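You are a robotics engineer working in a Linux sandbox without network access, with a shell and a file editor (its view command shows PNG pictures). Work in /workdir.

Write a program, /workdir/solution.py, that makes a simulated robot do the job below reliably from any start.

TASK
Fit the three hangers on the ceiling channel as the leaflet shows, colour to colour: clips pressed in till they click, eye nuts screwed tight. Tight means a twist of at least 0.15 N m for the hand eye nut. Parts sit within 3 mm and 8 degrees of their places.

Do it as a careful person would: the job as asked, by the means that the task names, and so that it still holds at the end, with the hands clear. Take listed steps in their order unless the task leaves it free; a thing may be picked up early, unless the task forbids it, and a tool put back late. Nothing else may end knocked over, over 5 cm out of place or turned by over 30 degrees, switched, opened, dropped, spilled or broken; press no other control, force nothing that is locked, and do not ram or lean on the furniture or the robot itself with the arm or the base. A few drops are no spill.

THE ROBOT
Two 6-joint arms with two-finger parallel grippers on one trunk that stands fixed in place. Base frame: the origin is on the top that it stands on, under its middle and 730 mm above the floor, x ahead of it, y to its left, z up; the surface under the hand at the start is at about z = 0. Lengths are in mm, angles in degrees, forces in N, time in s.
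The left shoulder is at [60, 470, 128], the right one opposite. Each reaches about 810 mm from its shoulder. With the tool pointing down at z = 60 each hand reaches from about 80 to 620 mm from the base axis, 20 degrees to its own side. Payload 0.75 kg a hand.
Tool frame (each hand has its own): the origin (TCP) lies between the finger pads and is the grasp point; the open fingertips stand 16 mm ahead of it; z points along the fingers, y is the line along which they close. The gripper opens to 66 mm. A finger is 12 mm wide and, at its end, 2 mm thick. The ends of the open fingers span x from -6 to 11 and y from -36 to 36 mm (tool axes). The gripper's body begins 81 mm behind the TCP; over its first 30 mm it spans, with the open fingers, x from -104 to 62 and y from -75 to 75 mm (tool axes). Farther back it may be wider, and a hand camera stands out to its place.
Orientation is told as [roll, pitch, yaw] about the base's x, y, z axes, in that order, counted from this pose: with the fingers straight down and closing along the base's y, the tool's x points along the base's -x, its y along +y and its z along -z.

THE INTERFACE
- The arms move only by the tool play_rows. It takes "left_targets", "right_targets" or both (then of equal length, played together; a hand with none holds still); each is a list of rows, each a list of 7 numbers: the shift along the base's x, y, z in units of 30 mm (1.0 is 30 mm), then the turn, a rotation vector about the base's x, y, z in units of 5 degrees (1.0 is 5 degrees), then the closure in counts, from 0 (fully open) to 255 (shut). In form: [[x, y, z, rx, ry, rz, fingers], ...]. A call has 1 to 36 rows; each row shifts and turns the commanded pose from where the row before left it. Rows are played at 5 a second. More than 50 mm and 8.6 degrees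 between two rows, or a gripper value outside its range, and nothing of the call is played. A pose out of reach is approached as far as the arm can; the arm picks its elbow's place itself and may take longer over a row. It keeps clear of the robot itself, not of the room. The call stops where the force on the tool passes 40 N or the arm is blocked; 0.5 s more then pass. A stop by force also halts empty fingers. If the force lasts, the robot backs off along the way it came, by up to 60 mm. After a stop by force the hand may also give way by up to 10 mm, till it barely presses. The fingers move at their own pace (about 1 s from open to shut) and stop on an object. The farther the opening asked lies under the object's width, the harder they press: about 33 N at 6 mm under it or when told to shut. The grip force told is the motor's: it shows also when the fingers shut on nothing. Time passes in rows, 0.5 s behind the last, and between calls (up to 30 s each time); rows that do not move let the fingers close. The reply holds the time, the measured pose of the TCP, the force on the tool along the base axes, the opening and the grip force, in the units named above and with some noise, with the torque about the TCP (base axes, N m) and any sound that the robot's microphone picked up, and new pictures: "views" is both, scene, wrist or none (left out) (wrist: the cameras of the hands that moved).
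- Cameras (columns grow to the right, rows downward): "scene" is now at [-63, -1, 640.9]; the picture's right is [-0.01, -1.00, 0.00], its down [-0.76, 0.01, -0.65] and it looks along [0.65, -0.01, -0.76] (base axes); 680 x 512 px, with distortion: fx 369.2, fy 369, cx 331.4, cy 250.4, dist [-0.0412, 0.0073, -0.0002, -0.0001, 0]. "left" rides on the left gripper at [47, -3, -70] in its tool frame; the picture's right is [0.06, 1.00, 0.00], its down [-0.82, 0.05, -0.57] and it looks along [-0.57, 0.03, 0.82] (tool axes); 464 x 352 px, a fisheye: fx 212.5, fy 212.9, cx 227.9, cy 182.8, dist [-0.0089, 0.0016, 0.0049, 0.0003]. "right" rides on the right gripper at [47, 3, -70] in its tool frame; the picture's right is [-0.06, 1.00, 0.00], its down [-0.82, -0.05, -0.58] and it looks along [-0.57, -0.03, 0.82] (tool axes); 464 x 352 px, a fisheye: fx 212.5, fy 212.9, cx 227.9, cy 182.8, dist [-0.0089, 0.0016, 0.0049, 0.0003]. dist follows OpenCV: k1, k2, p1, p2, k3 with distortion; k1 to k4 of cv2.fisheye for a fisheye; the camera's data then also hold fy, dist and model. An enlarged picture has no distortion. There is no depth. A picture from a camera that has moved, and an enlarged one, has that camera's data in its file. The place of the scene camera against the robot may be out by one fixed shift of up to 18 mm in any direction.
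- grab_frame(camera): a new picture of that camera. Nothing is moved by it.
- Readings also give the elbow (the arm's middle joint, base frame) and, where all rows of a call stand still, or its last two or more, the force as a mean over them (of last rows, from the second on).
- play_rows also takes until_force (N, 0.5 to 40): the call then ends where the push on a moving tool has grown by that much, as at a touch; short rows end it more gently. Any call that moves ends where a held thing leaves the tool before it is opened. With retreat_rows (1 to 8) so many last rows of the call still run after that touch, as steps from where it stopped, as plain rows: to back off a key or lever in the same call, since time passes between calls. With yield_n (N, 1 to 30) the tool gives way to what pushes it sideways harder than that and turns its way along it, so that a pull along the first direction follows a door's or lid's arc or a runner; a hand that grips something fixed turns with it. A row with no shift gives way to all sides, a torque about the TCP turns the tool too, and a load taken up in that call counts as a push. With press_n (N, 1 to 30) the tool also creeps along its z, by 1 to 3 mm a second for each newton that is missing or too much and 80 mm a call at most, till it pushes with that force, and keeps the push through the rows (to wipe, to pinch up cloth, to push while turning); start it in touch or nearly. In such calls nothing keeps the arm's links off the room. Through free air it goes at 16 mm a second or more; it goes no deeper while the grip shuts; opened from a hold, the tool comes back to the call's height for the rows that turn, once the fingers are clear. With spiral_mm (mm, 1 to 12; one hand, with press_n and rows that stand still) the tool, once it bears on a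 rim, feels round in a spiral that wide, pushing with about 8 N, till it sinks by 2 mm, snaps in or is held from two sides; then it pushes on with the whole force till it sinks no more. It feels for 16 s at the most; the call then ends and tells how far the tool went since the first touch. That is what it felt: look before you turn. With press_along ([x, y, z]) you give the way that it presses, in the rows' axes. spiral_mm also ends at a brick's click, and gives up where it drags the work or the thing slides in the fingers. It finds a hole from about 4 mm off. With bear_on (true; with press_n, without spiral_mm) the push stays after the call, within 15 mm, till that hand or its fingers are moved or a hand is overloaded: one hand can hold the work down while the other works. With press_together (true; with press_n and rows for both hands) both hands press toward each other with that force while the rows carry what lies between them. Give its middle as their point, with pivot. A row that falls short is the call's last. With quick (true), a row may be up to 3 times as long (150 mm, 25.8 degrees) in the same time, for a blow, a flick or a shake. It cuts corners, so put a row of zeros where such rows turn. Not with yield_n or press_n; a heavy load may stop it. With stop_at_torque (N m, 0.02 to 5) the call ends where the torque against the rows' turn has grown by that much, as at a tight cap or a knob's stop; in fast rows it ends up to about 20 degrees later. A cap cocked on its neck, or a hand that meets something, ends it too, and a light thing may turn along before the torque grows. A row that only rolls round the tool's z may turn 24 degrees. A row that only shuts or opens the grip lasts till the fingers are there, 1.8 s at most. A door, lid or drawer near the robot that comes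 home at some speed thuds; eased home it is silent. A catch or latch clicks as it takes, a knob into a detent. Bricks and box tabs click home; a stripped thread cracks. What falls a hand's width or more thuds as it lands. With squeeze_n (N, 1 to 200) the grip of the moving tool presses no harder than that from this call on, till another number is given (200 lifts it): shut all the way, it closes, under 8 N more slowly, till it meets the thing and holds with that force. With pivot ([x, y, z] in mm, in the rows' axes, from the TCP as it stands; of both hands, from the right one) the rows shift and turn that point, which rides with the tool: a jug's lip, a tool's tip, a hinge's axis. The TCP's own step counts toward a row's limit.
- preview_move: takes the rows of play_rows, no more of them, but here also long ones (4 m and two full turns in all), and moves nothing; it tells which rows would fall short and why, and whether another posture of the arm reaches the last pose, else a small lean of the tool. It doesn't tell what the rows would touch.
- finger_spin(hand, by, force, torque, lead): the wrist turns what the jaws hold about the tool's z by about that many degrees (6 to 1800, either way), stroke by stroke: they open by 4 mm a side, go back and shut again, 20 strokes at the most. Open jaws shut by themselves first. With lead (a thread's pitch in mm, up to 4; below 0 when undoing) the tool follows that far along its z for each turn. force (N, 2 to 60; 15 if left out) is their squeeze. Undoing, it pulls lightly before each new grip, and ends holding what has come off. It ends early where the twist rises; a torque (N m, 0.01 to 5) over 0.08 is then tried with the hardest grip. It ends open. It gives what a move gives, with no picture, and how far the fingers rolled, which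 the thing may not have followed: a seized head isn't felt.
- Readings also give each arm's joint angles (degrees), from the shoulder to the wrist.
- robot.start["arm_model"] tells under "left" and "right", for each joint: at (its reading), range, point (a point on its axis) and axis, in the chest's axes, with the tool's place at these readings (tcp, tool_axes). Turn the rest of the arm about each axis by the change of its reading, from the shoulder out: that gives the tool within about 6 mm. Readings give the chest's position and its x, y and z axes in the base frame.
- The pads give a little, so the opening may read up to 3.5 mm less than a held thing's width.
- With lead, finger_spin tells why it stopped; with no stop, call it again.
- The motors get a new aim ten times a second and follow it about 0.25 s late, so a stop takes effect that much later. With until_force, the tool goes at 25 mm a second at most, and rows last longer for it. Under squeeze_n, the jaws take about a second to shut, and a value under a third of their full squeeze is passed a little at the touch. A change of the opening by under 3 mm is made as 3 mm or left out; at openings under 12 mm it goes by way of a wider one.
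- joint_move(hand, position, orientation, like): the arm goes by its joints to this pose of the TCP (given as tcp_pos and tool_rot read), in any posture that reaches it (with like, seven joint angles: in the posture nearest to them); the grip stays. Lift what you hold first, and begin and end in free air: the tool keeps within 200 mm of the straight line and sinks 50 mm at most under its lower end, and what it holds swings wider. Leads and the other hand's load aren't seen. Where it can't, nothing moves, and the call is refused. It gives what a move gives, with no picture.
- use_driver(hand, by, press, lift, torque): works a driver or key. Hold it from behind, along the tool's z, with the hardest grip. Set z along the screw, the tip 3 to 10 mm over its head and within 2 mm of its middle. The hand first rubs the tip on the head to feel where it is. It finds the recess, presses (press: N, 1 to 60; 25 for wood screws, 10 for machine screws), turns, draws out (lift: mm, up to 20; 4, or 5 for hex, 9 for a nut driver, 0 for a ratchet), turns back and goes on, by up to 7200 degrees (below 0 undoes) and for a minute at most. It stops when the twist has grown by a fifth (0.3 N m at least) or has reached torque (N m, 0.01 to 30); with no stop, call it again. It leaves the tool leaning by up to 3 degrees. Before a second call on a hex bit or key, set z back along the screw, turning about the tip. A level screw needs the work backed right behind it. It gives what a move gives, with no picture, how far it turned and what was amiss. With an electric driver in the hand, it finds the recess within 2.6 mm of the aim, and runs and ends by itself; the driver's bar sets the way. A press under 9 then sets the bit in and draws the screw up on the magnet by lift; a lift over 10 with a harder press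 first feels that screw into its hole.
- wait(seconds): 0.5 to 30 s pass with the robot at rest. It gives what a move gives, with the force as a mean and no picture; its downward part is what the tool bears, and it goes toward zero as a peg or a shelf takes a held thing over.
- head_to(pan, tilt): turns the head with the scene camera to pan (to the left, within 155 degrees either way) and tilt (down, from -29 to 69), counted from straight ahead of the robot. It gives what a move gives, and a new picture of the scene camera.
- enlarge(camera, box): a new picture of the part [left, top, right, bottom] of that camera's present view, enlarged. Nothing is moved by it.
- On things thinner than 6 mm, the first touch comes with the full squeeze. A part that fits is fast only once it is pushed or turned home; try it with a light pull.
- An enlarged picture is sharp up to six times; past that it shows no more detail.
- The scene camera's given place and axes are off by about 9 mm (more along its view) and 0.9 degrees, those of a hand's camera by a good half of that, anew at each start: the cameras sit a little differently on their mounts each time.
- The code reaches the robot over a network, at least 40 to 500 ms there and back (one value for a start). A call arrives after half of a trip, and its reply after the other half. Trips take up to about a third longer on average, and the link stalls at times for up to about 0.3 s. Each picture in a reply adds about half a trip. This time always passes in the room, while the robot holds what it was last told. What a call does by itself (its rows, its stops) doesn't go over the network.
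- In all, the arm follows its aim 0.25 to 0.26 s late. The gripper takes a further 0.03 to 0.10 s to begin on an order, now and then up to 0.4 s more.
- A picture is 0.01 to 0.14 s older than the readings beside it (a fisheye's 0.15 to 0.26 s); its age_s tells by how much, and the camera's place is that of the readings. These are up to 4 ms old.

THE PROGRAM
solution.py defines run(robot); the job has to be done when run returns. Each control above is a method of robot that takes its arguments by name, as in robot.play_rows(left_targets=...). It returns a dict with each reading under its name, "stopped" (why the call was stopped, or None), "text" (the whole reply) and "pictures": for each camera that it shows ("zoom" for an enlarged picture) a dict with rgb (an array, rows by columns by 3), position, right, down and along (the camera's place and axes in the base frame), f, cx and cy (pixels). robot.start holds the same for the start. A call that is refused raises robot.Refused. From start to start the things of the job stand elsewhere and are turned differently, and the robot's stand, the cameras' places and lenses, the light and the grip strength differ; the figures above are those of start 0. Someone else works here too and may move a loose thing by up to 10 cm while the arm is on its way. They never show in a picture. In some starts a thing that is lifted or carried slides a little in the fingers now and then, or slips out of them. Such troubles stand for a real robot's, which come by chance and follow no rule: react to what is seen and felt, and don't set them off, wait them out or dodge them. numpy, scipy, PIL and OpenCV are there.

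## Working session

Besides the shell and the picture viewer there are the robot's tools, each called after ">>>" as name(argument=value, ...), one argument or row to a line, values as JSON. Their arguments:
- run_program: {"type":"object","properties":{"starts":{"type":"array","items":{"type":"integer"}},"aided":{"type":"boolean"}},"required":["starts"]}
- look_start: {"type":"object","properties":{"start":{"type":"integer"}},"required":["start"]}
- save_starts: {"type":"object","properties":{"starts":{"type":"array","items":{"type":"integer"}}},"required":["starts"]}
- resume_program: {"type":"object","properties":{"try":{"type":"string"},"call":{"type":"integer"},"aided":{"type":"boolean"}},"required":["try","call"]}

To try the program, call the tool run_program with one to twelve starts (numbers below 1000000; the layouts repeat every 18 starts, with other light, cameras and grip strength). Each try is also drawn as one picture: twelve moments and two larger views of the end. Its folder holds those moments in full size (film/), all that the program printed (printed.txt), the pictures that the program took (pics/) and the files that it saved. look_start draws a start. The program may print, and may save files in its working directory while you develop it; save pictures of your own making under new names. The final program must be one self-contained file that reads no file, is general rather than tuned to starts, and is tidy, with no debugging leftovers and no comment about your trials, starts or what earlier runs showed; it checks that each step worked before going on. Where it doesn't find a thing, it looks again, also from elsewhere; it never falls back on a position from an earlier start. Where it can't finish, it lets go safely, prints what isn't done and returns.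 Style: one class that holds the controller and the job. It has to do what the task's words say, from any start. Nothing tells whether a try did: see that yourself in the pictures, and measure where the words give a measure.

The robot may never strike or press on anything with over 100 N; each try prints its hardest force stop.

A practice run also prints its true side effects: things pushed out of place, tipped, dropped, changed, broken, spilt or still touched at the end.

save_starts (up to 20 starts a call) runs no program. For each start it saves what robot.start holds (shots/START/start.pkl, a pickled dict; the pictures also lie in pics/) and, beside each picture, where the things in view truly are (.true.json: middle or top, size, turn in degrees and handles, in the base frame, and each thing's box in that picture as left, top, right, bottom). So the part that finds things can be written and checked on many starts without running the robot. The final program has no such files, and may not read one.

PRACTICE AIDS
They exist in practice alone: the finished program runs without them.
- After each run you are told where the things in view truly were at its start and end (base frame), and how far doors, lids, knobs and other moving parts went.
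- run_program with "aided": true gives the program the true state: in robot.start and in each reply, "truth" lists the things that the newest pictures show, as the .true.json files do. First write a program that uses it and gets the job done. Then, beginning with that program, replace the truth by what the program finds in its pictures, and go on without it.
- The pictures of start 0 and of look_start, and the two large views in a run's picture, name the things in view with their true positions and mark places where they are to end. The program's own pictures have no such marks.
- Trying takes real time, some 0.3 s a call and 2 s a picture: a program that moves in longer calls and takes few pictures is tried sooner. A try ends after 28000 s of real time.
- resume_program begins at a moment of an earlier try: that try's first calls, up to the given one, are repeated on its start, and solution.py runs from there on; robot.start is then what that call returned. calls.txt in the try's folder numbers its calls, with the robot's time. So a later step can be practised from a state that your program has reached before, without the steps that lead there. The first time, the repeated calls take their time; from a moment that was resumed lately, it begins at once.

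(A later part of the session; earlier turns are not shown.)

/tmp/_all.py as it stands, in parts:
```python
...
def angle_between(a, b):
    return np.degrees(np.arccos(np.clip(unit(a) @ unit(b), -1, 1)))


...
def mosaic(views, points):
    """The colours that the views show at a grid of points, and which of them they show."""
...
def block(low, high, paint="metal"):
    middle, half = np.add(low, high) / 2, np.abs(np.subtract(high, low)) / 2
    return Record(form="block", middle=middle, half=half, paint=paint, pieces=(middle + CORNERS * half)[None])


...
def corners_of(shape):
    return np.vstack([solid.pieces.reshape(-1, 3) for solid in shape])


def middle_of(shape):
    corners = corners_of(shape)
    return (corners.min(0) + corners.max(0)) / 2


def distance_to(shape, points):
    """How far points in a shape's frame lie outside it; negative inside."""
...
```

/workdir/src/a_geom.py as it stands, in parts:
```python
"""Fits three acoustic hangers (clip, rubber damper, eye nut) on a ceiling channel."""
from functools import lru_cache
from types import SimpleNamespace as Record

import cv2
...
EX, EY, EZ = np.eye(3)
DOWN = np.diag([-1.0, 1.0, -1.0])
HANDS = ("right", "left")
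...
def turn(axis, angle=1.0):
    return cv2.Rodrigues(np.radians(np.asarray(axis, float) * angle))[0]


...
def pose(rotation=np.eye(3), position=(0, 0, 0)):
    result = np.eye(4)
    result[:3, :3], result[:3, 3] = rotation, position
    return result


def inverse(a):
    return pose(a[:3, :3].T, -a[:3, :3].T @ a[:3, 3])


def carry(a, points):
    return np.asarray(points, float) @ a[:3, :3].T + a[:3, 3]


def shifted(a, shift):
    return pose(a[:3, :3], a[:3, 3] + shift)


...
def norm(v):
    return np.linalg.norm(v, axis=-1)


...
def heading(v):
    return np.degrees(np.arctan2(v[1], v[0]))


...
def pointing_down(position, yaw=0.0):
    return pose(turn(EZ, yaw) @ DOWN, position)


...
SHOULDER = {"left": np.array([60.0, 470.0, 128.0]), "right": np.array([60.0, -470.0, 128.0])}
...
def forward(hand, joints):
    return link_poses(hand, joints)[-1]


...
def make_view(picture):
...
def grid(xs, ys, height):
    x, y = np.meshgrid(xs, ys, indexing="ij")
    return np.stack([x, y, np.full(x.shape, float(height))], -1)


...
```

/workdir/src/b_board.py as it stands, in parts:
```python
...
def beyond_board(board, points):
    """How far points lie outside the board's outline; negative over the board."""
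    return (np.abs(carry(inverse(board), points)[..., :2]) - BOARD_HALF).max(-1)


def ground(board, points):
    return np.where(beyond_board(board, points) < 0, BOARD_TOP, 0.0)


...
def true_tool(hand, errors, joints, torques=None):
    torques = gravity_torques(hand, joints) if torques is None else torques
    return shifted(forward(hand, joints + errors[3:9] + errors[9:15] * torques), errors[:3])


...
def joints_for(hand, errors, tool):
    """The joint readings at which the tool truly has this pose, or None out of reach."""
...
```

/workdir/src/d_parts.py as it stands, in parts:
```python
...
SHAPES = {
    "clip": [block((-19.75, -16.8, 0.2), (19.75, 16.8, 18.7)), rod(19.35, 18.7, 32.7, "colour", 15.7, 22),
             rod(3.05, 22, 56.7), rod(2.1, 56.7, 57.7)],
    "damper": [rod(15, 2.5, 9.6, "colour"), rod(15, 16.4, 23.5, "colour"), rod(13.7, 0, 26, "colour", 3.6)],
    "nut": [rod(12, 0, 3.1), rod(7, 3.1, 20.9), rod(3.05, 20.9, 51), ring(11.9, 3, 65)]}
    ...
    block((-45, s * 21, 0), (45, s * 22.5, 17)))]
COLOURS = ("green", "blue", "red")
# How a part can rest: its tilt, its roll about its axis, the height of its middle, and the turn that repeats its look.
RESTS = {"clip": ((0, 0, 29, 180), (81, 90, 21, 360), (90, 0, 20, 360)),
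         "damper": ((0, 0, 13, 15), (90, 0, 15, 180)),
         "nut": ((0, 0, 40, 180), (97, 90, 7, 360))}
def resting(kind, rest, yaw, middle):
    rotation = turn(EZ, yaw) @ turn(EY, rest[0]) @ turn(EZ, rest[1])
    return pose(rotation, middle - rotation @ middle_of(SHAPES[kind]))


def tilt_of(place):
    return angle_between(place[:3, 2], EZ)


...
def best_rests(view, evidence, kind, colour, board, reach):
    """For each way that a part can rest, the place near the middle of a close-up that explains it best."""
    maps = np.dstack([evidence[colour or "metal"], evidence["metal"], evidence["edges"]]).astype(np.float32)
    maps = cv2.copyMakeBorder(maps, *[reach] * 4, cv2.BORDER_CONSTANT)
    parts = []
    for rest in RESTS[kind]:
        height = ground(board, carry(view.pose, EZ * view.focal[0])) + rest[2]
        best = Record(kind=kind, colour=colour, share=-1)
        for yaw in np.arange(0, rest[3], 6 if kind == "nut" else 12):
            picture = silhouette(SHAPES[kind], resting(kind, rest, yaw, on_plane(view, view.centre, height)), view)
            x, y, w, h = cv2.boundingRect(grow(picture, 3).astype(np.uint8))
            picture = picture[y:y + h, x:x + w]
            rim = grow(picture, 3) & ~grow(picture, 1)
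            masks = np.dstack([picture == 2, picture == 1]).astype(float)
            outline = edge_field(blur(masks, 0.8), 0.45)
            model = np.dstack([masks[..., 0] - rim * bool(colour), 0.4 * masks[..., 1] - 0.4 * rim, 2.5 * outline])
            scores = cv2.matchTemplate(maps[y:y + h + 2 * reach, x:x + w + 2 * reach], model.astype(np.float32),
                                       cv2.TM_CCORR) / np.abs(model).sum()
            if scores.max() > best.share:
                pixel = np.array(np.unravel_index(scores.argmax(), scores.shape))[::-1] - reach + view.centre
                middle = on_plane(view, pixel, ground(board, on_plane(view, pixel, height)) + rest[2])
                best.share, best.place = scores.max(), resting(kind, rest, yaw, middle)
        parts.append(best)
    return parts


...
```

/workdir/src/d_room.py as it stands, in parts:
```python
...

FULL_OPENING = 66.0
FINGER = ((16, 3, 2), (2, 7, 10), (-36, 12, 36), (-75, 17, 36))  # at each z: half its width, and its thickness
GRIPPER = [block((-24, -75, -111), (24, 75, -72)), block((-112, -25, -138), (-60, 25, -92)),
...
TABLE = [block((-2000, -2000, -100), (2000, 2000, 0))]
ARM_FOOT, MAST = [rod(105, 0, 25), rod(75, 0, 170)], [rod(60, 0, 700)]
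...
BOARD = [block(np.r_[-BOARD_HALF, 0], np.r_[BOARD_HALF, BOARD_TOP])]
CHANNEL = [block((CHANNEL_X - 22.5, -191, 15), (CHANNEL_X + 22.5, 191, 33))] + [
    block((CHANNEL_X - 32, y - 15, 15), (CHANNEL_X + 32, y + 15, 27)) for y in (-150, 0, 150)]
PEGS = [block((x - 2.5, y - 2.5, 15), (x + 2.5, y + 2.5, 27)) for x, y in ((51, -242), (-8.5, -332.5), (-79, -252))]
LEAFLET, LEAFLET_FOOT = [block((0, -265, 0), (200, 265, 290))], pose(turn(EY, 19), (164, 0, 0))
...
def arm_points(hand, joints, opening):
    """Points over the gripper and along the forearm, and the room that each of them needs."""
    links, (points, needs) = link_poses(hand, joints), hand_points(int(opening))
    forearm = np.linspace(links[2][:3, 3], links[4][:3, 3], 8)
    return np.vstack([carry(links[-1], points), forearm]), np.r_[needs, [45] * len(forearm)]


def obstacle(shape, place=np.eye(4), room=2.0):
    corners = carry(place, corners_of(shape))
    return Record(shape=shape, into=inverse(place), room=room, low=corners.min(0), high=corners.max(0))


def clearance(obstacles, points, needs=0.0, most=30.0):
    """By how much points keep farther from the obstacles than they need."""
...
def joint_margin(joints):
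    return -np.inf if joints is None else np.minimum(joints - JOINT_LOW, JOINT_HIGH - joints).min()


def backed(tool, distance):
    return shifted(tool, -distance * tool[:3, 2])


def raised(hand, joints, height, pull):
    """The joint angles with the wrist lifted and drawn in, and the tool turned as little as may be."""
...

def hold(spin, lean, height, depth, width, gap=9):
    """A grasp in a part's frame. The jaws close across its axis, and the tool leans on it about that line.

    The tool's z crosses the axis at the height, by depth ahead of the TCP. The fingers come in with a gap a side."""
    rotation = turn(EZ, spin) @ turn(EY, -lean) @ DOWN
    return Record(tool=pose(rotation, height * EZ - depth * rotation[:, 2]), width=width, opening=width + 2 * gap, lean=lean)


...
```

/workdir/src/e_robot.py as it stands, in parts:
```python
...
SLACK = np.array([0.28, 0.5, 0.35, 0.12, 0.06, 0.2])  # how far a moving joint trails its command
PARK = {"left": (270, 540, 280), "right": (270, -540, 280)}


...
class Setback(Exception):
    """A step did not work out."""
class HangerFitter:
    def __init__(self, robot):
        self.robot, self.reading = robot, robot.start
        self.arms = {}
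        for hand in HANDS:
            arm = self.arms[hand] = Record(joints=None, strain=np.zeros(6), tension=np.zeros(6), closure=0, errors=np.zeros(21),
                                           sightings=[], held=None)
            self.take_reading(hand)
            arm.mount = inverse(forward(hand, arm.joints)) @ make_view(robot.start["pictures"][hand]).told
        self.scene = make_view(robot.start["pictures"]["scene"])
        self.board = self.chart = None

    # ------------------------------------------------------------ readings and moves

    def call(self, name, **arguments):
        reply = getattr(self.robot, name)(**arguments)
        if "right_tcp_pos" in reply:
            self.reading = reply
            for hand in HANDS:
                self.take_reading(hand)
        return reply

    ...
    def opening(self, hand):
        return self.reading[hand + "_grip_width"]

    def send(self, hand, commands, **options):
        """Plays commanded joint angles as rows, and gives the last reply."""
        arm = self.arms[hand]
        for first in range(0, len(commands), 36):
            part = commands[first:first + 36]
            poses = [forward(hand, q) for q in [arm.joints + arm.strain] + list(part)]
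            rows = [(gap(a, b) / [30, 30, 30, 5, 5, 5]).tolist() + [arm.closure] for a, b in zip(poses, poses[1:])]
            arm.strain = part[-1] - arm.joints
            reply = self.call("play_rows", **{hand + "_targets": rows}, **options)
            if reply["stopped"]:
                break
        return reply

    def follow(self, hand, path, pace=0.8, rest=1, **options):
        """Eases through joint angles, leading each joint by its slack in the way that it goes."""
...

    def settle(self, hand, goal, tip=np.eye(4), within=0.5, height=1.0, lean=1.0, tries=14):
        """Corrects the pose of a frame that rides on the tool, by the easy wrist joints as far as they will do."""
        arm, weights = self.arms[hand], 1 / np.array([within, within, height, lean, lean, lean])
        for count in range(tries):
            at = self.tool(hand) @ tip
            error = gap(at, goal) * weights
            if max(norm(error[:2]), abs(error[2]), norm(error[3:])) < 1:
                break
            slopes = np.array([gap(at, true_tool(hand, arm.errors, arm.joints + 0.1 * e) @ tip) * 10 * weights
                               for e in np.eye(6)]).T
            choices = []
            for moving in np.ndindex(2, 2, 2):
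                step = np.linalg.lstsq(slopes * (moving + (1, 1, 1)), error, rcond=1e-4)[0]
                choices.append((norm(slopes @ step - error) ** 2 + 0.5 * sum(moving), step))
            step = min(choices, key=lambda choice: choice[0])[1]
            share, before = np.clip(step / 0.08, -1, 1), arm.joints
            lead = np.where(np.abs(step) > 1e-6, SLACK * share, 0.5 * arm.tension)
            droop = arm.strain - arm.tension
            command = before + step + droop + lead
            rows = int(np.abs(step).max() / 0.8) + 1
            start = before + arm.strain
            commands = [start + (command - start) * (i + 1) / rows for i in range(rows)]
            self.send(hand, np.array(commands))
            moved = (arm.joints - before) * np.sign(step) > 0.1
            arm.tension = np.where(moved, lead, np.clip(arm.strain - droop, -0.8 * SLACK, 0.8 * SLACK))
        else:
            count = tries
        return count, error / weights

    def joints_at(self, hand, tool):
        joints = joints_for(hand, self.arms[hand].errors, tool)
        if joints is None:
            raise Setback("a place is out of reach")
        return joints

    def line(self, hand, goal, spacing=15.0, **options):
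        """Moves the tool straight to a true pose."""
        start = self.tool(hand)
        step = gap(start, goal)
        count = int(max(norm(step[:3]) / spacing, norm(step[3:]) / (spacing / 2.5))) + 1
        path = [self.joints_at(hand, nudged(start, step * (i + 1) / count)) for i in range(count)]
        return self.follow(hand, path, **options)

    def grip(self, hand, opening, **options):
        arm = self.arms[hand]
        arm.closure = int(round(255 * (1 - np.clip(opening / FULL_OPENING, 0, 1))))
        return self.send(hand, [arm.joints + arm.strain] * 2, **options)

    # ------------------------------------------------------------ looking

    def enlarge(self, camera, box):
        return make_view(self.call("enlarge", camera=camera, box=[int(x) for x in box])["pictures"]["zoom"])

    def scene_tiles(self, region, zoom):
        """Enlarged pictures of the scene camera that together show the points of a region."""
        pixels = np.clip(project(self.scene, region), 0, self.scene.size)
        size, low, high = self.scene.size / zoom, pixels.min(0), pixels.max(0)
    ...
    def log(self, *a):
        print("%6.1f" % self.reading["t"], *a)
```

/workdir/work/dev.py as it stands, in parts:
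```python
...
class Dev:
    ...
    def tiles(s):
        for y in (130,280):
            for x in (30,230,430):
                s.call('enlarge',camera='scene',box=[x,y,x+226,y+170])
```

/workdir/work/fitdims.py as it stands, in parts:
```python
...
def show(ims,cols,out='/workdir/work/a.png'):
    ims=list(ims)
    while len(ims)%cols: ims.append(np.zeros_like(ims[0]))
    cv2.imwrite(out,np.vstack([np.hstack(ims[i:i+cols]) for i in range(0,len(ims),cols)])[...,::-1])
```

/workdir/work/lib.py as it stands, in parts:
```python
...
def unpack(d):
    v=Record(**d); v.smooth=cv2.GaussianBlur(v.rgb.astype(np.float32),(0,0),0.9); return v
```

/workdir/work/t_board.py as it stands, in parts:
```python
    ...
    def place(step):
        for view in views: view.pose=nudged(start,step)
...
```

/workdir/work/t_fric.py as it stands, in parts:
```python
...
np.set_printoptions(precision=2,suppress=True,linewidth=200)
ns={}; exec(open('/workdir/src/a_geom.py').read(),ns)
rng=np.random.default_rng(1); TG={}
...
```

```bash
cd /workdir; python3 - <<'E'
s=open('src/d_room.py').read()
a=s.index('CHANNEL = [block'); b=s.index('PEGS =')
s=s[:a]+'''CHANNEL = [block((CHANNEL_X + side * x0, y0, BOARD_TOP), (CHANNEL_X + side * x1, y1, top)) for side in (-1, 1)
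           for x0, x1, y0, y1, top in ((17.8, 22.5, -180, 180, 33), (0, 22.5, -180, 180, 16.2), (0, 22.5, 180, 191, 30),
                                       (0, 22.5, -191, -180, 30), (22.5, 32, -165, -135, 27), (22.5, 32, -15, 15, 27),
                                       (22.5, 32, 135, 165, 27))]
'''+s[b:]
a=s.index('def hold(spin')
s=s[:a]+'''def hold(spin, lean, height, depth, width, gap, cost=0.0):
    """A grasp in a part's frame. The jaws close across its axis, and the tool leans on it about that line.

    The tool's z crosses the axis at the height, by depth ahead of the TCP. The fingers come in with a gap a side."""
    rotation = turn(EZ, spin) @ turn(EY, -lean) @ DOWN
    return Record(tool=pose(rotation, height * EZ - depth * rotation[:, 2]), width=width, opening=width + 2 * gap,
                  cost=cost + 0.4 * max(9 - gap, 0))


def fitting_holds(part):
    """The grasps from above in which a standing part can be fitted."""
    if tilt_of(part.place) > 12:
        return []
    if part.kind == "clip":
        return [hold(spin, 0, 18, 6, 40, gap) for gap in (9, 5) for spin in (90, 270)]
    if part.kind == "damper":
        return [hold(spin, 0, 20, 9, 30, gap) for gap in (10, 5) for spin in range(0, 360, 20)]
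    return [hold(spin, 0, 65, 2, 6, 12) for spin in (0, 180)]


def moving_holds(part):
    """The grasps in which a part can be stood up or carried elsewhere."""
    standing, up = tilt_of(part.place) < 30, part.place[2, :3]
    level = heading(-up)
    if part.kind == "clip":
        leans = (0, 20, -20, 40) if standing else (45, 52, 38, 60, 70, 81, 96)
        return [hold(spin, lean, 18 if standing else 15, 6, 40 if spin % 180 else 38, gap, 0.5 * rank)
                for gap in (9, 5) for rank, lean in enumerate(leans) for spin in (0, 90, 180, 270)
                if standing or abs((turn(EZ, spin) @ EY) @ up) < 0.65]
    if part.kind == "damper":
        leans, spins = ((0, 25), range(0, 360, 30)) if standing else ((45, 52, 60, 75, 90), (level, level + 180))
        return [hold(spin, lean, 18 if standing else 15, 7, 30, gap, 0.5 * rank)
                for gap in (10, 5) for rank, lean in enumerate(leans) for spin in spins]
    if standing:
        return [hold(spin, lean, 65, 2, 6, 12, abs(lean) / 20) for lean in (0, 25, -25) for spin in (0, 180)]
    return [hold(spin + roll, lean, height, depth, 6, gap,
                 abs(roll) / 10 + abs(lean - 62) / 12 + abs(height - 37) / 8 + 0.5 * (depth - 7))
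            for gap in (10, 5) for roll in (0, 15, -15) for lean in (62, 56, 68, 80, 97, 112) for height in (37, 31, 42)
            for spin in (level, level + 180) for depth in (7, 9, 10.5, 11.5)]


def set_on(kind, rotation, spot):
    """The place of a part that is turned so and touches the ground with its middle over a spot."""
    corners, middle = corners_of(SHAPES[kind]) @ rotation.T, rotation @ middle_of(SHAPES[kind])
    return pose(rotation, spot - np.r_[middle[:2], corners[:, 2].min()])


def centre_of(part):
    return carry(part.place, middle_of(SHAPES[part.kind]))
'''
open('src/d_room.py','w').write(s)

s=open('src/e_robot.py').read()
s=s.replace('FULL_OPENING = 66.0\n','')
s=s.replace('''PARK = {"left": (270, 540, 280), "right": (270, -540, 280)}
''','''SIDE = {"left": 1, "right": -1}
STAND_OFF, HOVER = 45.0, 40.0  # how far from a part the hand looks at it, and how high a held part waits over its place
# Where the right hand looks at the texture to learn its errors: x, y, z, yaw, and lean about its own x and y.
LESSONS = ((250, -380, 210, 0, 0, 0), (290, -260, 190, 70, 20, 0), (230, -160, 180, 150, 0, 15),
           (250, -120, 170, 40, -20, -30), (210, -200, 170, -50, -25, 0), (290, -330, 160, -110, 0, -20),
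           (330, -300, 160, -10, 30, -35))
''')
s=s.replace('''        self.board = self.chart = None
''','''        self.board = self.chart = None
        self.parts, self.seats, self.cloth = [], {}, []
        self.floor = [obstacle(TABLE, room=0.8)]
        self.fixtures = [obstacle(MAST, pose(position=(-60, 0, 0)))] + [
            obstacle(ARM_FOOT, pose(position=SHOULDER[hand] * [1, 1, 0])) for hand in HANDS]
''')
s=s.replace('''            arm.mount = inverse(forward(hand, arm.joints)) @ make_view(robot.start["pictures"][hand]).told
''','''            arm.lens = make_view(robot.start["pictures"][hand])
            arm.mount = inverse(forward(hand, arm.joints)) @ arm.lens.told
''')
s=s.replace('''            arm.strain = part[-1] - arm.joints
            reply = self.call("play_rows", **{hand + "_targets": rows}, **options)
            if reply["stopped"]:
                break
''','''            before, arm.strain = arm.strain, part[-1] - arm.joints
            reply = self.call("play_rows", **{hand + "_targets": rows}, **options)
            if reply["stopped"]:
                arm.strain = before
                self.log("STOPPED", reply["text"][:400])
                break
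''')
a=s.index('    def settle('); b=s.index('    def joints_at')
s=s[:a]+'''    def correct(self, hand, goal, tip, weights):
        """One short step of a frame that rides on the tool toward a pose, by the easy wrist joints as far as they do."""
        arm, at = self.arms[hand], self.tool(hand) @ tip
        error = gap(at, goal) * weights
        slopes = np.array([gap(at, true_tool(hand, arm.errors, arm.joints + 0.1 * e) @ tip) * 10 * weights
                           for e in np.eye(6)]).T
        choices = []
        for moving in np.ndindex(2, 2, 2):
            step = np.linalg.lstsq(slopes * (moving + (1, 1, 1)), error, rcond=1e-4)[0]
            choices.append((norm(slopes @ step - error) ** 2 + 0.5 * sum(moving), step))
        step, before = min(choices, key=lambda choice: choice[0])[1], arm.joints
        lead = np.where(np.abs(step) > 1e-6, SLACK * np.clip(step / 0.08, -1, 1), 0.5 * arm.tension)
        droop = arm.strain - arm.tension
        rows = int(np.abs(step).max() / 0.8) + 1
        reply = self.send(hand, np.linspace(before + arm.strain, before + step + droop + lead, rows + 1)[1:])
        moved = (arm.joints - before) * np.sign(step) > 0.1
        arm.tension = np.where(moved, lead, np.clip(arm.strain - droop, -0.8 * SLACK, 0.8 * SLACK))
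        return reply

    def settle(self, hand, goal, tip=np.eye(4), within=0.5, height=1.0, lean=1.0, tries=14):
        """Corrects the pose of a frame that rides on the tool till it is within so many mm and degrees."""
        weights = 1 / np.array([within, within, height, lean, lean, lean])
        for count in range(tries):
            error = gap(self.tool(hand) @ tip, goal) * weights
            if max(norm(error[:2]), abs(error[2]), norm(error[3:])) < 1:
                break
            self.correct(hand, goal, tip, weights)
        self.log("  settled", count, gap(self.tool(hand) @ tip, goal))

'''+s[b:]
a=s.index('    # ------------------------------------------------------------ looking')
s=s[:a]+'''    # ------------------------------------------------------------ planning

    def things(self, but=None):
        loose = [obstacle(SHAPES[part.kind], part.place) for part in self.parts if part is not but]
        return self.fixtures + self.cloth + loose

    def moving_points(self, hand, joints):
        """The points of an arm and of what it holds, and the room that they need."""
        arm = self.arms[hand]
        points, needs = arm_points(hand, joints + arm.errors[3:9], self.opening(hand))
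        points = points + arm.errors[:3]
        if arm.held:
            load = carry(true_tool(hand, arm.errors, joints) @ arm.held.grip, corners_of(SHAPES[arm.held.kind]))
            points, needs = np.vstack([points, load]), np.r_[needs, np.zeros(len(load))]
        return points, needs

    def travel(self, hand, goal):
        """Moves the tool to a pose on a way that keeps clear of everything, and high where the way is long."""
        arm = self.arms[hand]
        start, end = arm.joints, self.joints_at(hand, goal)
        things = self.floor + self.things(but=arm.held)
        step = gap(self.tool(hand), goal)
        low_air = [obstacle(TABLE, room=70)] * bool(norm(step[:3]) > 90 or np.abs(end - start).max() > 60)

        def room(a, b, obstacles):
            count = int(np.abs(b - a) @ [1, 1, 1, 0.4, 0.4, 0.25] / 2) + 2
            return min(clearance(obstacles, *self.moving_points(hand, q)) for q in np.linspace(a, b, count))

        ends, ways = [min(room(q, q, things), 20) - 2 for q in (start, end)], []
        for height, pull in ((0, 0), (100, 0), (130, 30), (180, 60), (240, 100), (280, 180)):
            lifts = [max(height - self.moving_points(hand, q)[0][:, 2].min(), 0) for q in (start, end)]
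            a, b = (raised(hand, q, lift, pull) if lift or pull else q for q, lift in zip((start, end), lifts))
            spare = min(room(start, a, things) - ends[0], room(b, end, things) - ends[1],
                        room(a, b, things + low_air) - (18 if low_air else min(ends)))
            ways.append((spare, [a, b, end]))
            if spare >= 0:
                break
        spare, path = max(ways, key=lambda way: way[0])
        self.log("  travel", hand, len(ways), round(spare, 1), np.round(ends, 1), end)
        if spare < -14:
            raise Setback("there is no free way")
        stopped = self.follow(hand, path)["stopped"]
        if stopped:
            raise Setback(stopped)

    def ranked(self, choices, things, keep=0.004):
        """The choices of hand, hold and place that leave the hand room to come and go, the best first."""
        for choice in choices:
            arm = self.arms[choice.hand]
            choice.tool = choice.place @ choice.hold.tool
            choice.joints = joints_for(choice.hand, arm.errors, choice.tool)
            choice.cost += choice.hold.cost + 0.15 * max(20 - joint_margin(choice.joints), 0)
            if np.isfinite(choice.cost):
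                choice.cost += keep * np.abs(choice.joints - arm.joints).sum()
        waiting, good = sorted((c for c in choices if joint_margin(c.joints) > 1), key=lambda c: -c.cost), []
        while waiting or good:
            good.sort(key=lambda c: -c.cost)
            if good and (not waiting or good[-1].cost <= waiting[-1].cost):
                yield good.pop()
                continue
            choice = waiting.pop()
            room = self.room_for(choice, things)
            if room > -1.5:
                choice.cost += 0.8 * max(5 - room, 0)
                good.append(choice)

    def room_for(self, choice, things):
        hand, errors, least = choice.hand, self.arms[choice.hand].errors, np.inf
        for tool in [backed(choice.tool, d) for d in (0, 12, 27, STAND_OFF)] + [shifted(choice.tool, HOVER * EZ)]:
            joints = joints_for(hand, errors, tool)
            if joint_margin(joints) < 1 or np.abs(joints - choice.joints).max() > 45:
                return -np.inf
            points, needs = arm_points(hand, joints + errors[3:9], choice.hold.opening)
            points = points + (tool - forward(hand, joints + errors[3:9]))[:3, 3]
            if least < -1.5 or clearance(self.floor, points, needs, 1) < 0:
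                return -np.inf
            least = min(least, clearance(things, points, needs, 6))
        return least

    def fitted(self, colour):
        return [part for part in self.parts if part.on == colour]

    def target(self, kind, colour):
        """Where a part is to end on the hanger of a colour."""
        below = self.fitted(colour)
        return (below[0].place if below else self.seats[colour]) @ pose(position=STACK[kind] * EZ)

    def reaches_down(self, hand, point):
        tool = pointing_down(point, heading(point - SHOULDER[hand]))
        return joint_margin(joints_for(hand, self.arms[hand].errors, tool)) > 6

    def free_spots(self, part, colour, things):
        """Flat, free spots from which a hand can take a part to its hanger, the handiest first."""
        target, up = self.target(part.kind, colour)[:3, 3], (GRIP_HEIGHT[part.kind] + STAND_OFF) * EZ
        hands = [hand for hand in HANDS if self.reaches_down(hand, target + up)]
        spots = carry(self.board, grid(np.arange(-238, 110, 28), np.arange(-385, 386, 35), 0)).reshape(-1, 3)
        spots[:, 2] = ground(self.board, spots)
        costs = [(norm(spot - centre_of(part)) + norm(spot - target)) / 150 + (spot[2] == 0)
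                 + 0.1 * (55 - clearance(things, spot[None] + 12 * EZ, most=55)) for spot in spots]
        return [(costs[i], spots[i]) for i in np.argsort(costs)
                if abs(beyond_board(self.board, spots[i])) > 32 and norm(spots[i] - centre_of(part)) > 40
                and clearance(things, spots[i][None] + 12 * EZ, most=40) >= 34
                and any(self.reaches_down(hand, spots[i] + up) for hand in hands)][:14]

    def plan(self, part, colour, keep=0.004):
        """How to take a part, and where to: to its hanger, or else stood up on a free spot, or else laid on one."""
        things, target = self.things(but=part), self.target(part.kind, colour)
        spins = [turn(EZ, yaw) for yaw in range(0, 360, 30)]

        def stages():
            yield fitting_holds(part), [(0, target @ pose(spin)) for spin in spins[::6 if part.kind == "clip" else 1]]
            spots = self.free_spots(part, colour, things)
            for rotation in (np.eye(3), part.place[:3, :3]):
                yield moving_holds(part), [(cost, set_on(part.kind, spin @ rotation, spot))
                                           for cost, spot in spots for spin in spins]

        for stage, (holds, places) in enumerate(stages()):
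            picks = [Record(hand=hand, hold=h, place=part.place, cost=0) for hand in HANDS for h in holds]
            for pick in islice(self.ranked(picks, things, keep), 40 if stage == 0 else 12):
                drops = [Record(hand=pick.hand, hold=pick.hold, place=place, cost=cost) for cost, place in places]
                for drop in self.ranked(drops, things):
                    self.log("plan", part.kind, part.colour, "stage", stage, pick.hand, "%.1f %.1f" % (pick.cost, drop.cost), pick.joints, drop.joints, drop.place[:3, 3])
                    return Record(hand=pick.hand, hold=pick.hold, tool=pick.tool, goal=drop.place, final=stage == 0)
        raise Setback(f"a {part.kind} lies where no hand can take it")

'''+s[a:]
open('src/e_robot.py','w').write(s)
s=open('src/a_geom.py').read()
s=s.replace("from functools import lru_cache\n","from functools import lru_cache\nfrom itertools import islice\n")
open('src/a_geom.py','w').write(s)
s=open('src/d_parts.py').read()
s=s.replace('''COLOURS = ("green", "blue", "red")
''','''COLOURS = ("green", "blue", "red")
STACK = {"clip": 1.2, "damper": 22.0, "nut": 48.0}  # the height of a fitted clip over its seat, and of the others over it
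GRIP_HEIGHT = {"clip": 24, "damper": 29, "nut": 67}
''')
s=s.replace("best = Record(kind=kind, colour=colour, share=-1)","best = Record(kind=kind, colour=colour, on=None, share=-1)")
open('src/d_parts.py','w').write(s)
E
cat > work/t_plan.py <<'E'
import sys; sys.path.insert(0,'/workdir/work'); from lib import *
class Fake: pass
def setup(s):
    st=pickle.load(open(f'/workdir/shots/{s}/start.pkl','rb')); r=Fake(); r.start=st; f=HangerFitter(r)
    T=json.load(open(sorted(glob.glob(f'/workdir/shots/{s}/pics/*scene*.true.json'))[0]))['things']
    B=f.board=pose(position=(347.5,-43 if s in(11,15) else -93,0))
    f.floor.append(obstacle(BOARD,B,0.8)); f.fixtures+=[obstacle(CHANNEL,B),obstacle(PEGS,B,1),obstacle(LEAFLET,B@LEAFLET_FOOT,4)]
    f.cloth=[obstacle([block((120,452,0),(343,652,60))],B)]
    f.seats={c:B@pose(turn(EZ,90),(-70,y,15)) for c,y in zip(COLOURS,(110,0,-110))}
    n={'clip':0,'damper':0}
    for t in T:
        k=t['name'].split()[-1]
        if k in SHAPES:
            up=t['tilt']<30
            pl=resting(k,(t['tilt'],0 if up else 90),t['yaw']+(90 if up else 0),np.array(t['centre']))
            if k=='nut' and not up: pl=resting(k,(t['tilt'],90),t['yaw']+0,np.array(t['centre']))
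            c=None
            if k in n: c=COLOURS[n[k]]; n[k]+=1
            f.parts.append(Record(kind=k,colour=c,on=None,place=pl))
    return f
if __name__=='__main__':
  for s in map(int,sys.argv[1:]):
    f=setup(s); print('== start',s); lines=[]; f.log=lambda *a: lines.append(a)
    for k in SHAPES:
        for c,p in zip(COLOURS,[p for p in f.parts if p.kind==k]):
            t0=time.time(); out=[]
            for i in range(4):
                try: pl=f.plan(p,c)
                except Setback as e: out.append('FAIL'); p.place=f.target(k,c); p.on=c; break
                a=lines[-1]; out.append(f"{a[4]}{a[5][0]}[{a[6]}]({a[9][0]:.0f},{a[9][1]:.0f})"); p.place=pl.goal
                if pl.final: p.on=c; break
            print('  ',k,c,' '.join(out),'%.1fs'%(time.time()-t0))
E
cd work; python3 t_plan.py 0 1
```

```text
== start 0
   clip green 1l[1.2 2.3](222,152) 0l[0.8 0.8](278,17) 0.2s
   clip blue 1l[1.5 4.3](362,12) 0r[1.5 0.7](278,-93) 0.2s
   clip red 1l[1.3 4.2](362,12) 0r[1.6 0.6](278,-203) 0.2s
   damper green 1l[1.2 2.4](390,12) 0l[1.2 1.7](278,17) 0.3s
   damper blue 0r[6.1 1.7](278,-93) 0.2s
   damper red 0r[1.0 1.6](278,-203) 0.1s
   nut green 1r[2.2 5.8](362,-163) 0r[0.5 0.7](278,17) 0.4s
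   nut blue 2r[11.6 12.2](322,-201) 2r[3.7 5.1](357,-186) 2r[3.8 5.0](329,-151) 1r[3.3 4.9](390,-93) 5.6s
   nut red 1r[2.7 4.5](390,-268) 0r[0.4 0.3](278,-203) 0.4s
== start 1
   clip green 1r[0.7 3.0](362,-23) 0r[0.9 0.9](278,17) 0.2s
   clip blue 1l[0.8 4.5](362,12) 0r[1.5 0.8](278,-93) 0.2s
   clip red 1l[1.1 3.7](362,12) 0r[1.5 0.8](278,-203) 0.2s
   damper green 0r[0.7 1.8](278,17) 0.1s
   damper blue 1r[2.1 2.9](446,-163) 0r[0.5 1.7](278,-93) 0.4s
   damper red 1l[1.2 3.3](390,-23) 0r[0.8 1.7](278,-203) 0.3s
   nut green FAIL 1.3s
   nut blue 1r[4.1 5.4](446,-373) 0r[0.4 0.4](278,-93) 0.4s
   nut red 1r[2.6 4.8](334,-338) 0r[0.4 0.4](278,-203) 0.4s
```

```bash
cd /workdir/work; python3 t_plan.py 2 3 4 5 6 7 8 9 10 11 12 13 14 15 16 17 | grep -E "==|FAIL| 2[rl]| 1[rl].* 1[rl]|\[[6-9]\.|\[1[0-9]\."
```

```text
== start 2
   clip red 2l[6.1 5.2](387,25) 1l[1.6 3.5](390,-58) 0r[0.9 0.6](278,-203) 0.7s
   nut green 2r[10.9 12.6](322,-165) 2r[3.7 5.4](350,-130) 2r[3.8 5.5](322,-165) 2r[3.7 5.4](350,-130) 7.0s
   nut red FAIL 1.0s
== start 3
   nut green 2r[4.8 6.8](322,-65) 2r[4.1 5.4](350,-100) 2r[4.0 5.4](322,-65) 2r[4.1 5.4](350,-100) 6.9s
   nut red 2r[4.1 5.4](353,-283) 2r[3.6 5.0](325,-213) 2r[2.7 4.0](365,-264) 1r[2.3 3.9](362,-198) 6.4s
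== start 4
   clip green FAIL 0.1s
   clip red 2l[3.1 6.7](346,1) 1r[1.1 2.7](362,-58) 0r[0.9 0.7](278,-203) 0.5s
   nut green FAIL 0.9s
   nut blue 2r[11.3 11.8](295,-348) 1r[2.1 4.9](362,-198) 0r[0.4 0.5](278,-93) 1.4s
   nut red 2r[6.9 8.1](384,-288) 2r[4.4 5.6](356,-253) 2r[3.7 4.7](328,-218) 1r[2.7 4.9](390,-163) 5.7s
== start 5
   nut blue 2r[4.1 5.8](326,-215) 1r[3.6 4.8](362,-128) 0r[0.4 0.5](278,-93) 2.4s
== start 6
   clip green 1l[8.9 5.9](222,187) 0l[1.0 0.5](278,17) 0.8s
   nut green FAIL 0.9s
   nut red 2r[6.6 8.3](361,-296) 1r[4.0 4.6](362,-198) 0r[0.4 0.4](278,-203) 2.8s
== start 7
== start 8
   clip red 2l[3.9 6.8](342,-37) 1r[1.0 2.5](362,-163) 0r[0.8 0.6](278,-203) 0.4s
== start 9
   clip green 2l[11.1 5.9](208,178) 1l[0.9 3.2](222,187) 0l[0.7 0.8](278,17) 0.5s
   nut green 2r[14.2 11.2](324,-172) 2r[2.0 3.8](379,-165) 1l[4.3 2.8](362,-23) 0r[0.9 0.6](278,17) 3.6s
   nut red 2r[8.9 9.2](356,-290) 2r[2.9 4.2](328,-220) 1r[1.9 4.2](390,-163) 0r[0.6 0.5](278,-203) 3.6s
== start 10
== start 11
   clip red FAIL 0.2s
== start 12
   nut green 2r[6.8 9.1](335,-192) 1r[0.6 3.0](362,-58) 0r[0.6 0.7](278,17) 1.5s
== start 13
   nut green 2r[7.1 9.1](328,-44) 1l[4.0 5.5](390,12) 0l[1.3 0.6](278,17) 2.3s
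== start 14
   clip red 2l[3.9 6.2](349,3) 1r[0.9 2.7](362,-163) 0r[0.6 0.6](278,-203) 0.4s
   nut blue 2r[6.5 8.6](379,-278) 2r[4.4 6.0](351,-243) 2r[3.6 5.0](323,-208) 2r[3.7 5.0](351,-173) 6.8s
   nut red 2r[4.2 5.3](357,-291) 2r[3.7 5.2](395,-201) 2r[3.9 5.0](357,-291) 2r[3.7 5.2](395,-201) 6.9s
== start 15
   nut green 2r[3.9 6.5](123,-114) 1r[1.2 4.5](362,-8) 0l[1.5 0.5](278,67) 2.1s
== start 16
   clip blue FAIL 0.1s
   clip red FAIL 0.1s
== start 17
   nut green 2r[4.5 6.7](326,-215) 1r[3.6 5.3](362,-128) 0r[0.5 0.7](278,17) 2.4s
   nut blue 2r[3.7 6.2](353,-283) 2r[3.6 5.2](325,-213) 2r[2.7 4.2](366,-195) 1r[3.1 4.7](362,-128) 6.1s
   nut red 2r[11.6 11.1](297,-353) 1r[2.1 4.4](390,-268) 0r[0.4 0.4](278,-203) 1.6s
```

```bash
cd /workdir/work; cat > t_why.py <<'E'
from t_plan import *
from collections import Counter
def why(f,p,holds=None):
    things=f.things(but=p); C=Counter(); best={}
    for hand in HANDS:
        for h in holds or moving_holds(p):
            T=p.place@h.tool; lean=round(angle_between(h.tool[:3,2],-EZ)); r=None
            for d in (0,12,27,45,-1):
                tool=backed(T,d) if d>=0 else shifted(T,HOVER*EZ)
                q=joints_for(hand,np.zeros(21),tool)
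                if q is None: r='reach%d'%d; break
                if joint_margin(q)<1: j=np.minimum(q-JOINT_LOW,JOINT_HIGH-q).argmin(); r='J%d@%d'%(j+1,d); break
                pts,nd=arm_points(hand,q,h.opening)
                if clearance(f.floor,pts,nd,1)<0:
                    dist=np.min([distance_to(o.shape,carry(o.into,pts))-o.room for o in f.floor],0)-nd
                    i=dist.argmin(); r='floor z%d'%(carry(inverse(tool),pts[i])[2]//20*20); break
                cs=[clearance([o],pts,nd,6) for o in things]
                if min(cs)<-1.5: r='thing%d'%np.argmin(cs); break
            C[(hand[0],lean,r)]+=1
    print(p.kind,centre_of(p).round(),heading(p.place[:3,2]).round(),tilt_of(p.place).round(),{k:v for k,v in sorted(C.items(),key=str) if k[2]!='reach0'})
for s,k,i in ((0,'nut',1),(1,'nut',0),(2,'nut',2),(3,'nut',0),(4,'clip',0),(4,'nut',0),(6,'nut',0),(11,'clip',2),(16,'clip',1),(16,'clip',2),(2,'clip',2),(9,'clip',0)):
    f=setup(s); p=[p for p in f.parts if p.kind==k][i]
    f.parts=[q for q in f.parts if list(SHAPES).index(q.kind)>=list(SHAPES).index(k)]
    print(s,end=' '); why(f,p)
E
python3 t_why.py
```

```text
0 nut [ 376. -440.   22.] -175.0 97.0 {('r', 112, 'J5@0'): 72, ('r', 112, 'J6@0'): 24, ('r', 112, 'floor z0'): 48, ('r', 56, 'J4@0'): 24, ('r', 56, 'J5@0'): 72, ('r', 56, 'floor z-100'): 48, ('r', 62, 'J5@0'): 96, ('r', 62, 'floor z0'): 48, ('r', 68, 'J5@0'): 72, ('r', 68, 'J6@0'): 24, ('r', 68, 'floor z0'): 48, ('r', 80, 'J5@0'): 72, ('r', 80, 'J6@0'): 24, ('r', 80, 'floor z0'): 48, ('r', 97, 'J5@0'): 72, ('r', 97, 'J6@0'): 24, ('r', 97, 'floor z0'): 46, ('r', 97, None): 2}
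1 nut [ 204. -363.   20.] 66.0 93.0 {('r', 112, 'J2@0'): 24, ('r', 112, 'J5@0'): 48, ('r', 112, 'floor z0'): 72, ('r', 56, 'J5@0'): 72, ('r', 56, 'floor z0'): 72, ('r', 62, 'J5@0'): 72, ('r', 62, 'floor z0'): 72, ('r', 68, 'J5@0'): 72, ('r', 68, 'floor z0'): 72, ('r', 80, 'J5@0'): 72, ('r', 80, 'floor z0'): 72, ('r', 97, 'J5@0'): 72, ('r', 97, 'floor z0'): 72}
2 nut [ 474. -321.   22.] -165.0 97.0 {('r', 112, 'J2@0'): 2, ('r', 112, 'J6@0'): 48, ('r', 112, 'floor z0'): 24, ('r', 56, 'J5@0'): 96, ('r', 56, 'floor z-100'): 48, ('r', 62, 'J5@0'): 96, ('r', 62, 'floor z0'): 48, ('r', 68, 'J5@0'): 72, ('r', 68, 'J6@27'): 4, ('r', 68, 'J6@45'): 6, ('r', 68, 'floor z0'): 62, ('r', 80, 'J5@0'): 72, ('r', 80, 'J6@0'): 24, ('r', 80, 'floor z0'): 48, ('r', 97, 'J2@0'): 18, ('r', 97, 'J5@0'): 54, ('r', 97, 'J6@0'): 48, ('r', 97, 'floor z0'): 23, ('r', 97, 'thing5'): 1}
3 nut [ 223. -103.   22.] -20.0 97.0 {('l', 112, 'J2@0'): 24, ('l', 112, 'floor z0'): 38, ('l', 112, None): 10, ('l', 80, 'floor z0'): 24, ('l', 97, 'J2@0'): 24, ('l', 97, 'J3@0'): 4, ('l', 97, 'J3@12'): 4, ('l', 97, 'J3@27'): 6, ('l', 97, 'floor z0'): 29, ('l', 97, None): 1, ('r', 112, 'J5@0'): 72, ('r', 112, 'floor z0'): 62, ('r', 112, None): 10, ('r', 56, 'J5@0'): 72, ('r', 56, 'floor z-100'): 48, ('r', 56, 'floor z0'): 12, ('r', 56, 'thing3'): 2, ('r', 56, None): 10, ('r', 62, 'J5@0'): 72, ('r', 62, 'floor z0'): 62, ('r', 62, 'thing3'): 2, ('r', 62, None): 8, ('r', 68, 'J5@0'): 72, ('r', 68, 'floor z0'): 62, ('r', 68, None): 10, ('r', 80, 'J5@0'): 72, ('r', 80, 'floor z0'): 62, ('r', 80, None): 10, ('r', 97, 'J5@0'): 72, ('r', 97, 'floor z0'): 56, ('r', 97, None): 16}
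4 clip [162. 211.  21.] 134.0 81.0 {('l', 38, 'J5@0'): 2, ('l', 38, 'floor z0'): 2, ('l', 45, 'J5@0'): 2, ('l', 45, 'floor z0'): 2, ('l', 52, 'J5@0'): 2, ('l', 52, 'floor z0'): 2, ('l', 60, 'J5@0'): 2, ('l', 60, 'floor z0'): 2, ('l', 70, 'J5@0'): 2, ('l', 70, 'floor z0'): 2, ('l', 81, 'J5@0'): 2, ('l', 81, 'floor z0'): 2, ('l', 96, 'J5@0'): 2, ('l', 96, 'floor z0'): 2}
4 nut [ 179. -276.   16.] -93.0 111.0 {('r', 112, 'J5@0'): 72, ('r', 112, 'J6@0'): 24, ('r', 112, 'floor z0'): 48, ('r', 56, 'J3@0'): 24, ('r', 56, 'J5@0'): 72, ('r', 56, 'floor z-100'): 48, ('r', 62, 'J3@0'): 24, ('r', 62, 'J5@0'): 72, ('r', 62, 'floor z-100'): 22, ('r', 62, 'floor z-120'): 26, ('r', 68, 'J3@0'): 24, ('r', 68, 'J5@0'): 72, ('r', 68, 'floor z-100'): 48, ('r', 80, 'J5@0'): 96, ('r', 80, 'floor z0'): 48, ('r', 97, 'J5@0'): 72, ('r', 97, 'J6@0'): 24, ('r', 97, 'floor z0'): 48}
6 nut [ 183. -150.   17.] -93.0 111.0 {('l', 112, 'J2@0'): 72, ('l', 97, 'J2@0'): 32, ('r', 112, 'J5@0'): 72, ('r', 112, 'J6@0'): 24, ('r', 112, 'floor z0'): 48, ('r', 56, 'J4@0'): 24, ('r', 56, 'J5@0'): 72, ('r', 56, 'floor z-100'): 48, ('r', 62, 'J4@0'): 24, ('r', 62, 'J5@0'): 72, ('r', 62, 'floor z-100'): 16, ('r', 62, 'floor z-120'): 32, ('r', 68, 'J4@0'): 24, ('r', 68, 'J5@0'): 72, ('r', 68, 'floor z-100'): 48, ('r', 80, 'J5@0'): 96, ('r', 80, 'floor z0'): 48, ('r', 97, 'J5@0'): 72, ('r', 97, 'J6@0'): 24, ('r', 97, 'floor z0'): 48}
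11 clip [495. 210.  36.] 20.0 81.0 {('l', 38, 'thing5'): 2, ('l', 45, 'thing5'): 2, ('l', 52, 'thing5'): 2, ('l', 60, 'thing5'): 2, ('l', 70, 'thing5'): 2, ('l', 81, 'thing5'): 2, ('l', 96, 'J2@0'): 2, ('l', 96, 'thing5'): 2}
16 clip [379. 338.  33.] 161.0 87.0 {('l', 38, 'J4@0'): 2, ('l', 38, 'J5@0'): 2, ('l', 45, 'J5@0'): 4, ('l', 52, 'J5@0'): 4, ('l', 60, 'J5@0'): 2, ('l', 60, 'J6@0'): 2, ('l', 70, 'J5@0'): 2, ('l', 70, 'J6@0'): 2, ('l', 81, 'J5@0'): 2, ('l', 81, 'J6@0'): 2, ('l', 96, 'J5@0'): 2, ('l', 96, 'J6@0'): 2}
16 clip [477. 149.  36.] 146.0 81.0 {('l', 38, 'J5@0'): 2, ('l', 38, 'J6@0'): 2, ('l', 45, 'J4@0'): 2, ('l', 45, 'J6@0'): 2, ('l', 52, 'J4@0'): 2, ('l', 52, 'J6@0'): 2, ('l', 60, 'J4@0'): 2, ('l', 60, 'J6@0'): 2, ('l', 70, 'J2@0'): 2, ('l', 70, 'J6@0'): 2, ('l', 81, 'J2@0'): 2, ('l', 81, 'J6@0'): 2, ('l', 96, 'J6@0'): 2}
2 clip [444. 157.  36.] 28.0 81.0 {('l', 38, 'thing5'): 2, ('l', 45, 'thing5'): 2, ('l', 52, 'thing5'): 2, ('l', 60, None): 2, ('l', 70, 'J2@0'): 2, ('l', 70, None): 2, ('l', 81, 'J2@0'): 2, ('l', 81, 'thing9'): 1, ('l', 81, None): 1, ('l', 96, 'J2@0'): 2, ('l', 96, 'thing9'): 2}
9 clip [259. 133.  36.] 147.0 82.0 {('l', 38, 'J6@0'): 2, ('l', 38, 'thing3'): 2, ('l', 45, 'J5@0'): 2, ('l', 45, 'thing3'): 2, ('l', 52, 'J5@0'): 2, ('l', 52, 'thing3'): 2, ('l', 60, 'J5@0'): 2, ('l', 60, 'thing3'): 2, ('l', 70, 'J5@0'): 2, ('l', 70, 'thing3'): 2, ('l', 81, 'J5@0'): 2, ('l', 81, 'thing3'): 1, ('l', 81, None): 1, ('l', 96, 'J5@0'): 2, ('l', 96, 'thing3'): 2}
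```

```bash
cd /workdir/work; python3 - <<'E'
import pickle
st=pickle.load(open('/workdir/shots/0/start.pkl','rb'))
for h in ('left','right'):
    m=st['arm_model'][h]
    for k,v in m.items():
        if isinstance(v,list) and isinstance(v[0],dict):
            print(h,[j['range'] for j in v])
        elif isinstance(v,dict): print(h,k,v.get('range'))
print([k for k in st])
E
cat > t_leaf.py <<'E'
from fitdims import *
ims=[]
for s in (0,1,2,3,4,5,7,8):
    D=pickle.load(open(f'/workdir/runs/012_start{s}/tiles.pkl','rb')); V=[unpack(v) for v in D['tiles']]; B=D['board']
    g=grid(np.arange(120,-30,-1),np.arange(330,-330,-1),0)[...,[2,1,0]]
    P=carry(B@LEAFLET_FOOT,g)
    im,seen=mosaic([unpack(D['scene'])],P); ims.append(im.astype(np.uint8))
    print(s,[ (t['centre']) for t in D['truth'] if 'leaf' in t['name']])
show(ims,2)
E
python3 t_leaf.py
```

```text
['stopped', 'text', 't', 'left_tcp_pos', 'left_tool_rot', 'left_force', 'left_moment', 'left_grip_width', 'left_grasp_force', 'left_joint angles', 'left_elbow', 'right_tcp_pos', 'right_tool_rot', 'right_force', 'right_moment', 'right_grip_width', 'right_grasp_force', 'right_joint angles', 'right_elbow', 'chest position', 'chest axes', 'head pan, tilt', 'pictures', 'arm_model']
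0 []
1 []
2 []
3 []
4 []
5 []
7 []
8 []
```

```bash
cd /workdir/work; python3 - <<'E'
import pickle
st=pickle.load(open('/workdir/shots/0/start.pkl','rb'))
print(str(st['arm_model']['right'])[:1500])
E
```

```text
{'at': [19.1, -22.84, 0.0, 106.49, -0.02, 97.22, 19.06], 'range': [[-175.0, 175.0], [-104.0, 70.0], [0.0, 0.0], [2.0, 178.0], [-175.0, 175.0], [-105.0, 126.0], [-175.0, 175.0]], 'point': [[60.0, -470.0, -48.0], [60.0, -470.0, 0.0], [60.0, -470.0, 0.0], [1.8, -490.1, 299.6], [189.7, -425.1, 321.7], [283.6, -392.6, 332.8], [282.1, -393.1, 228.1]], 'axis': [[0.0, 0.0, 1.0], [-0.3273, 0.9449, 0.0], [0.0, 0.0, 0.0], [-0.3273, 0.9449, 0.0], [0.9391, 0.3253, 0.1106], [-0.3272, 0.9449, -0.0003], [-0.0142, -0.0053, -0.9999]], 'slides': [False, False, False, False, False, False, False], 'tcp': [280.8, -393.6, 133.1], 'tool_axes': [[-0.9999, 0.0001, 0.0134], [0.0001, 1.0, -0.0053], [-0.0134, -0.0053, -0.9999]]}
```

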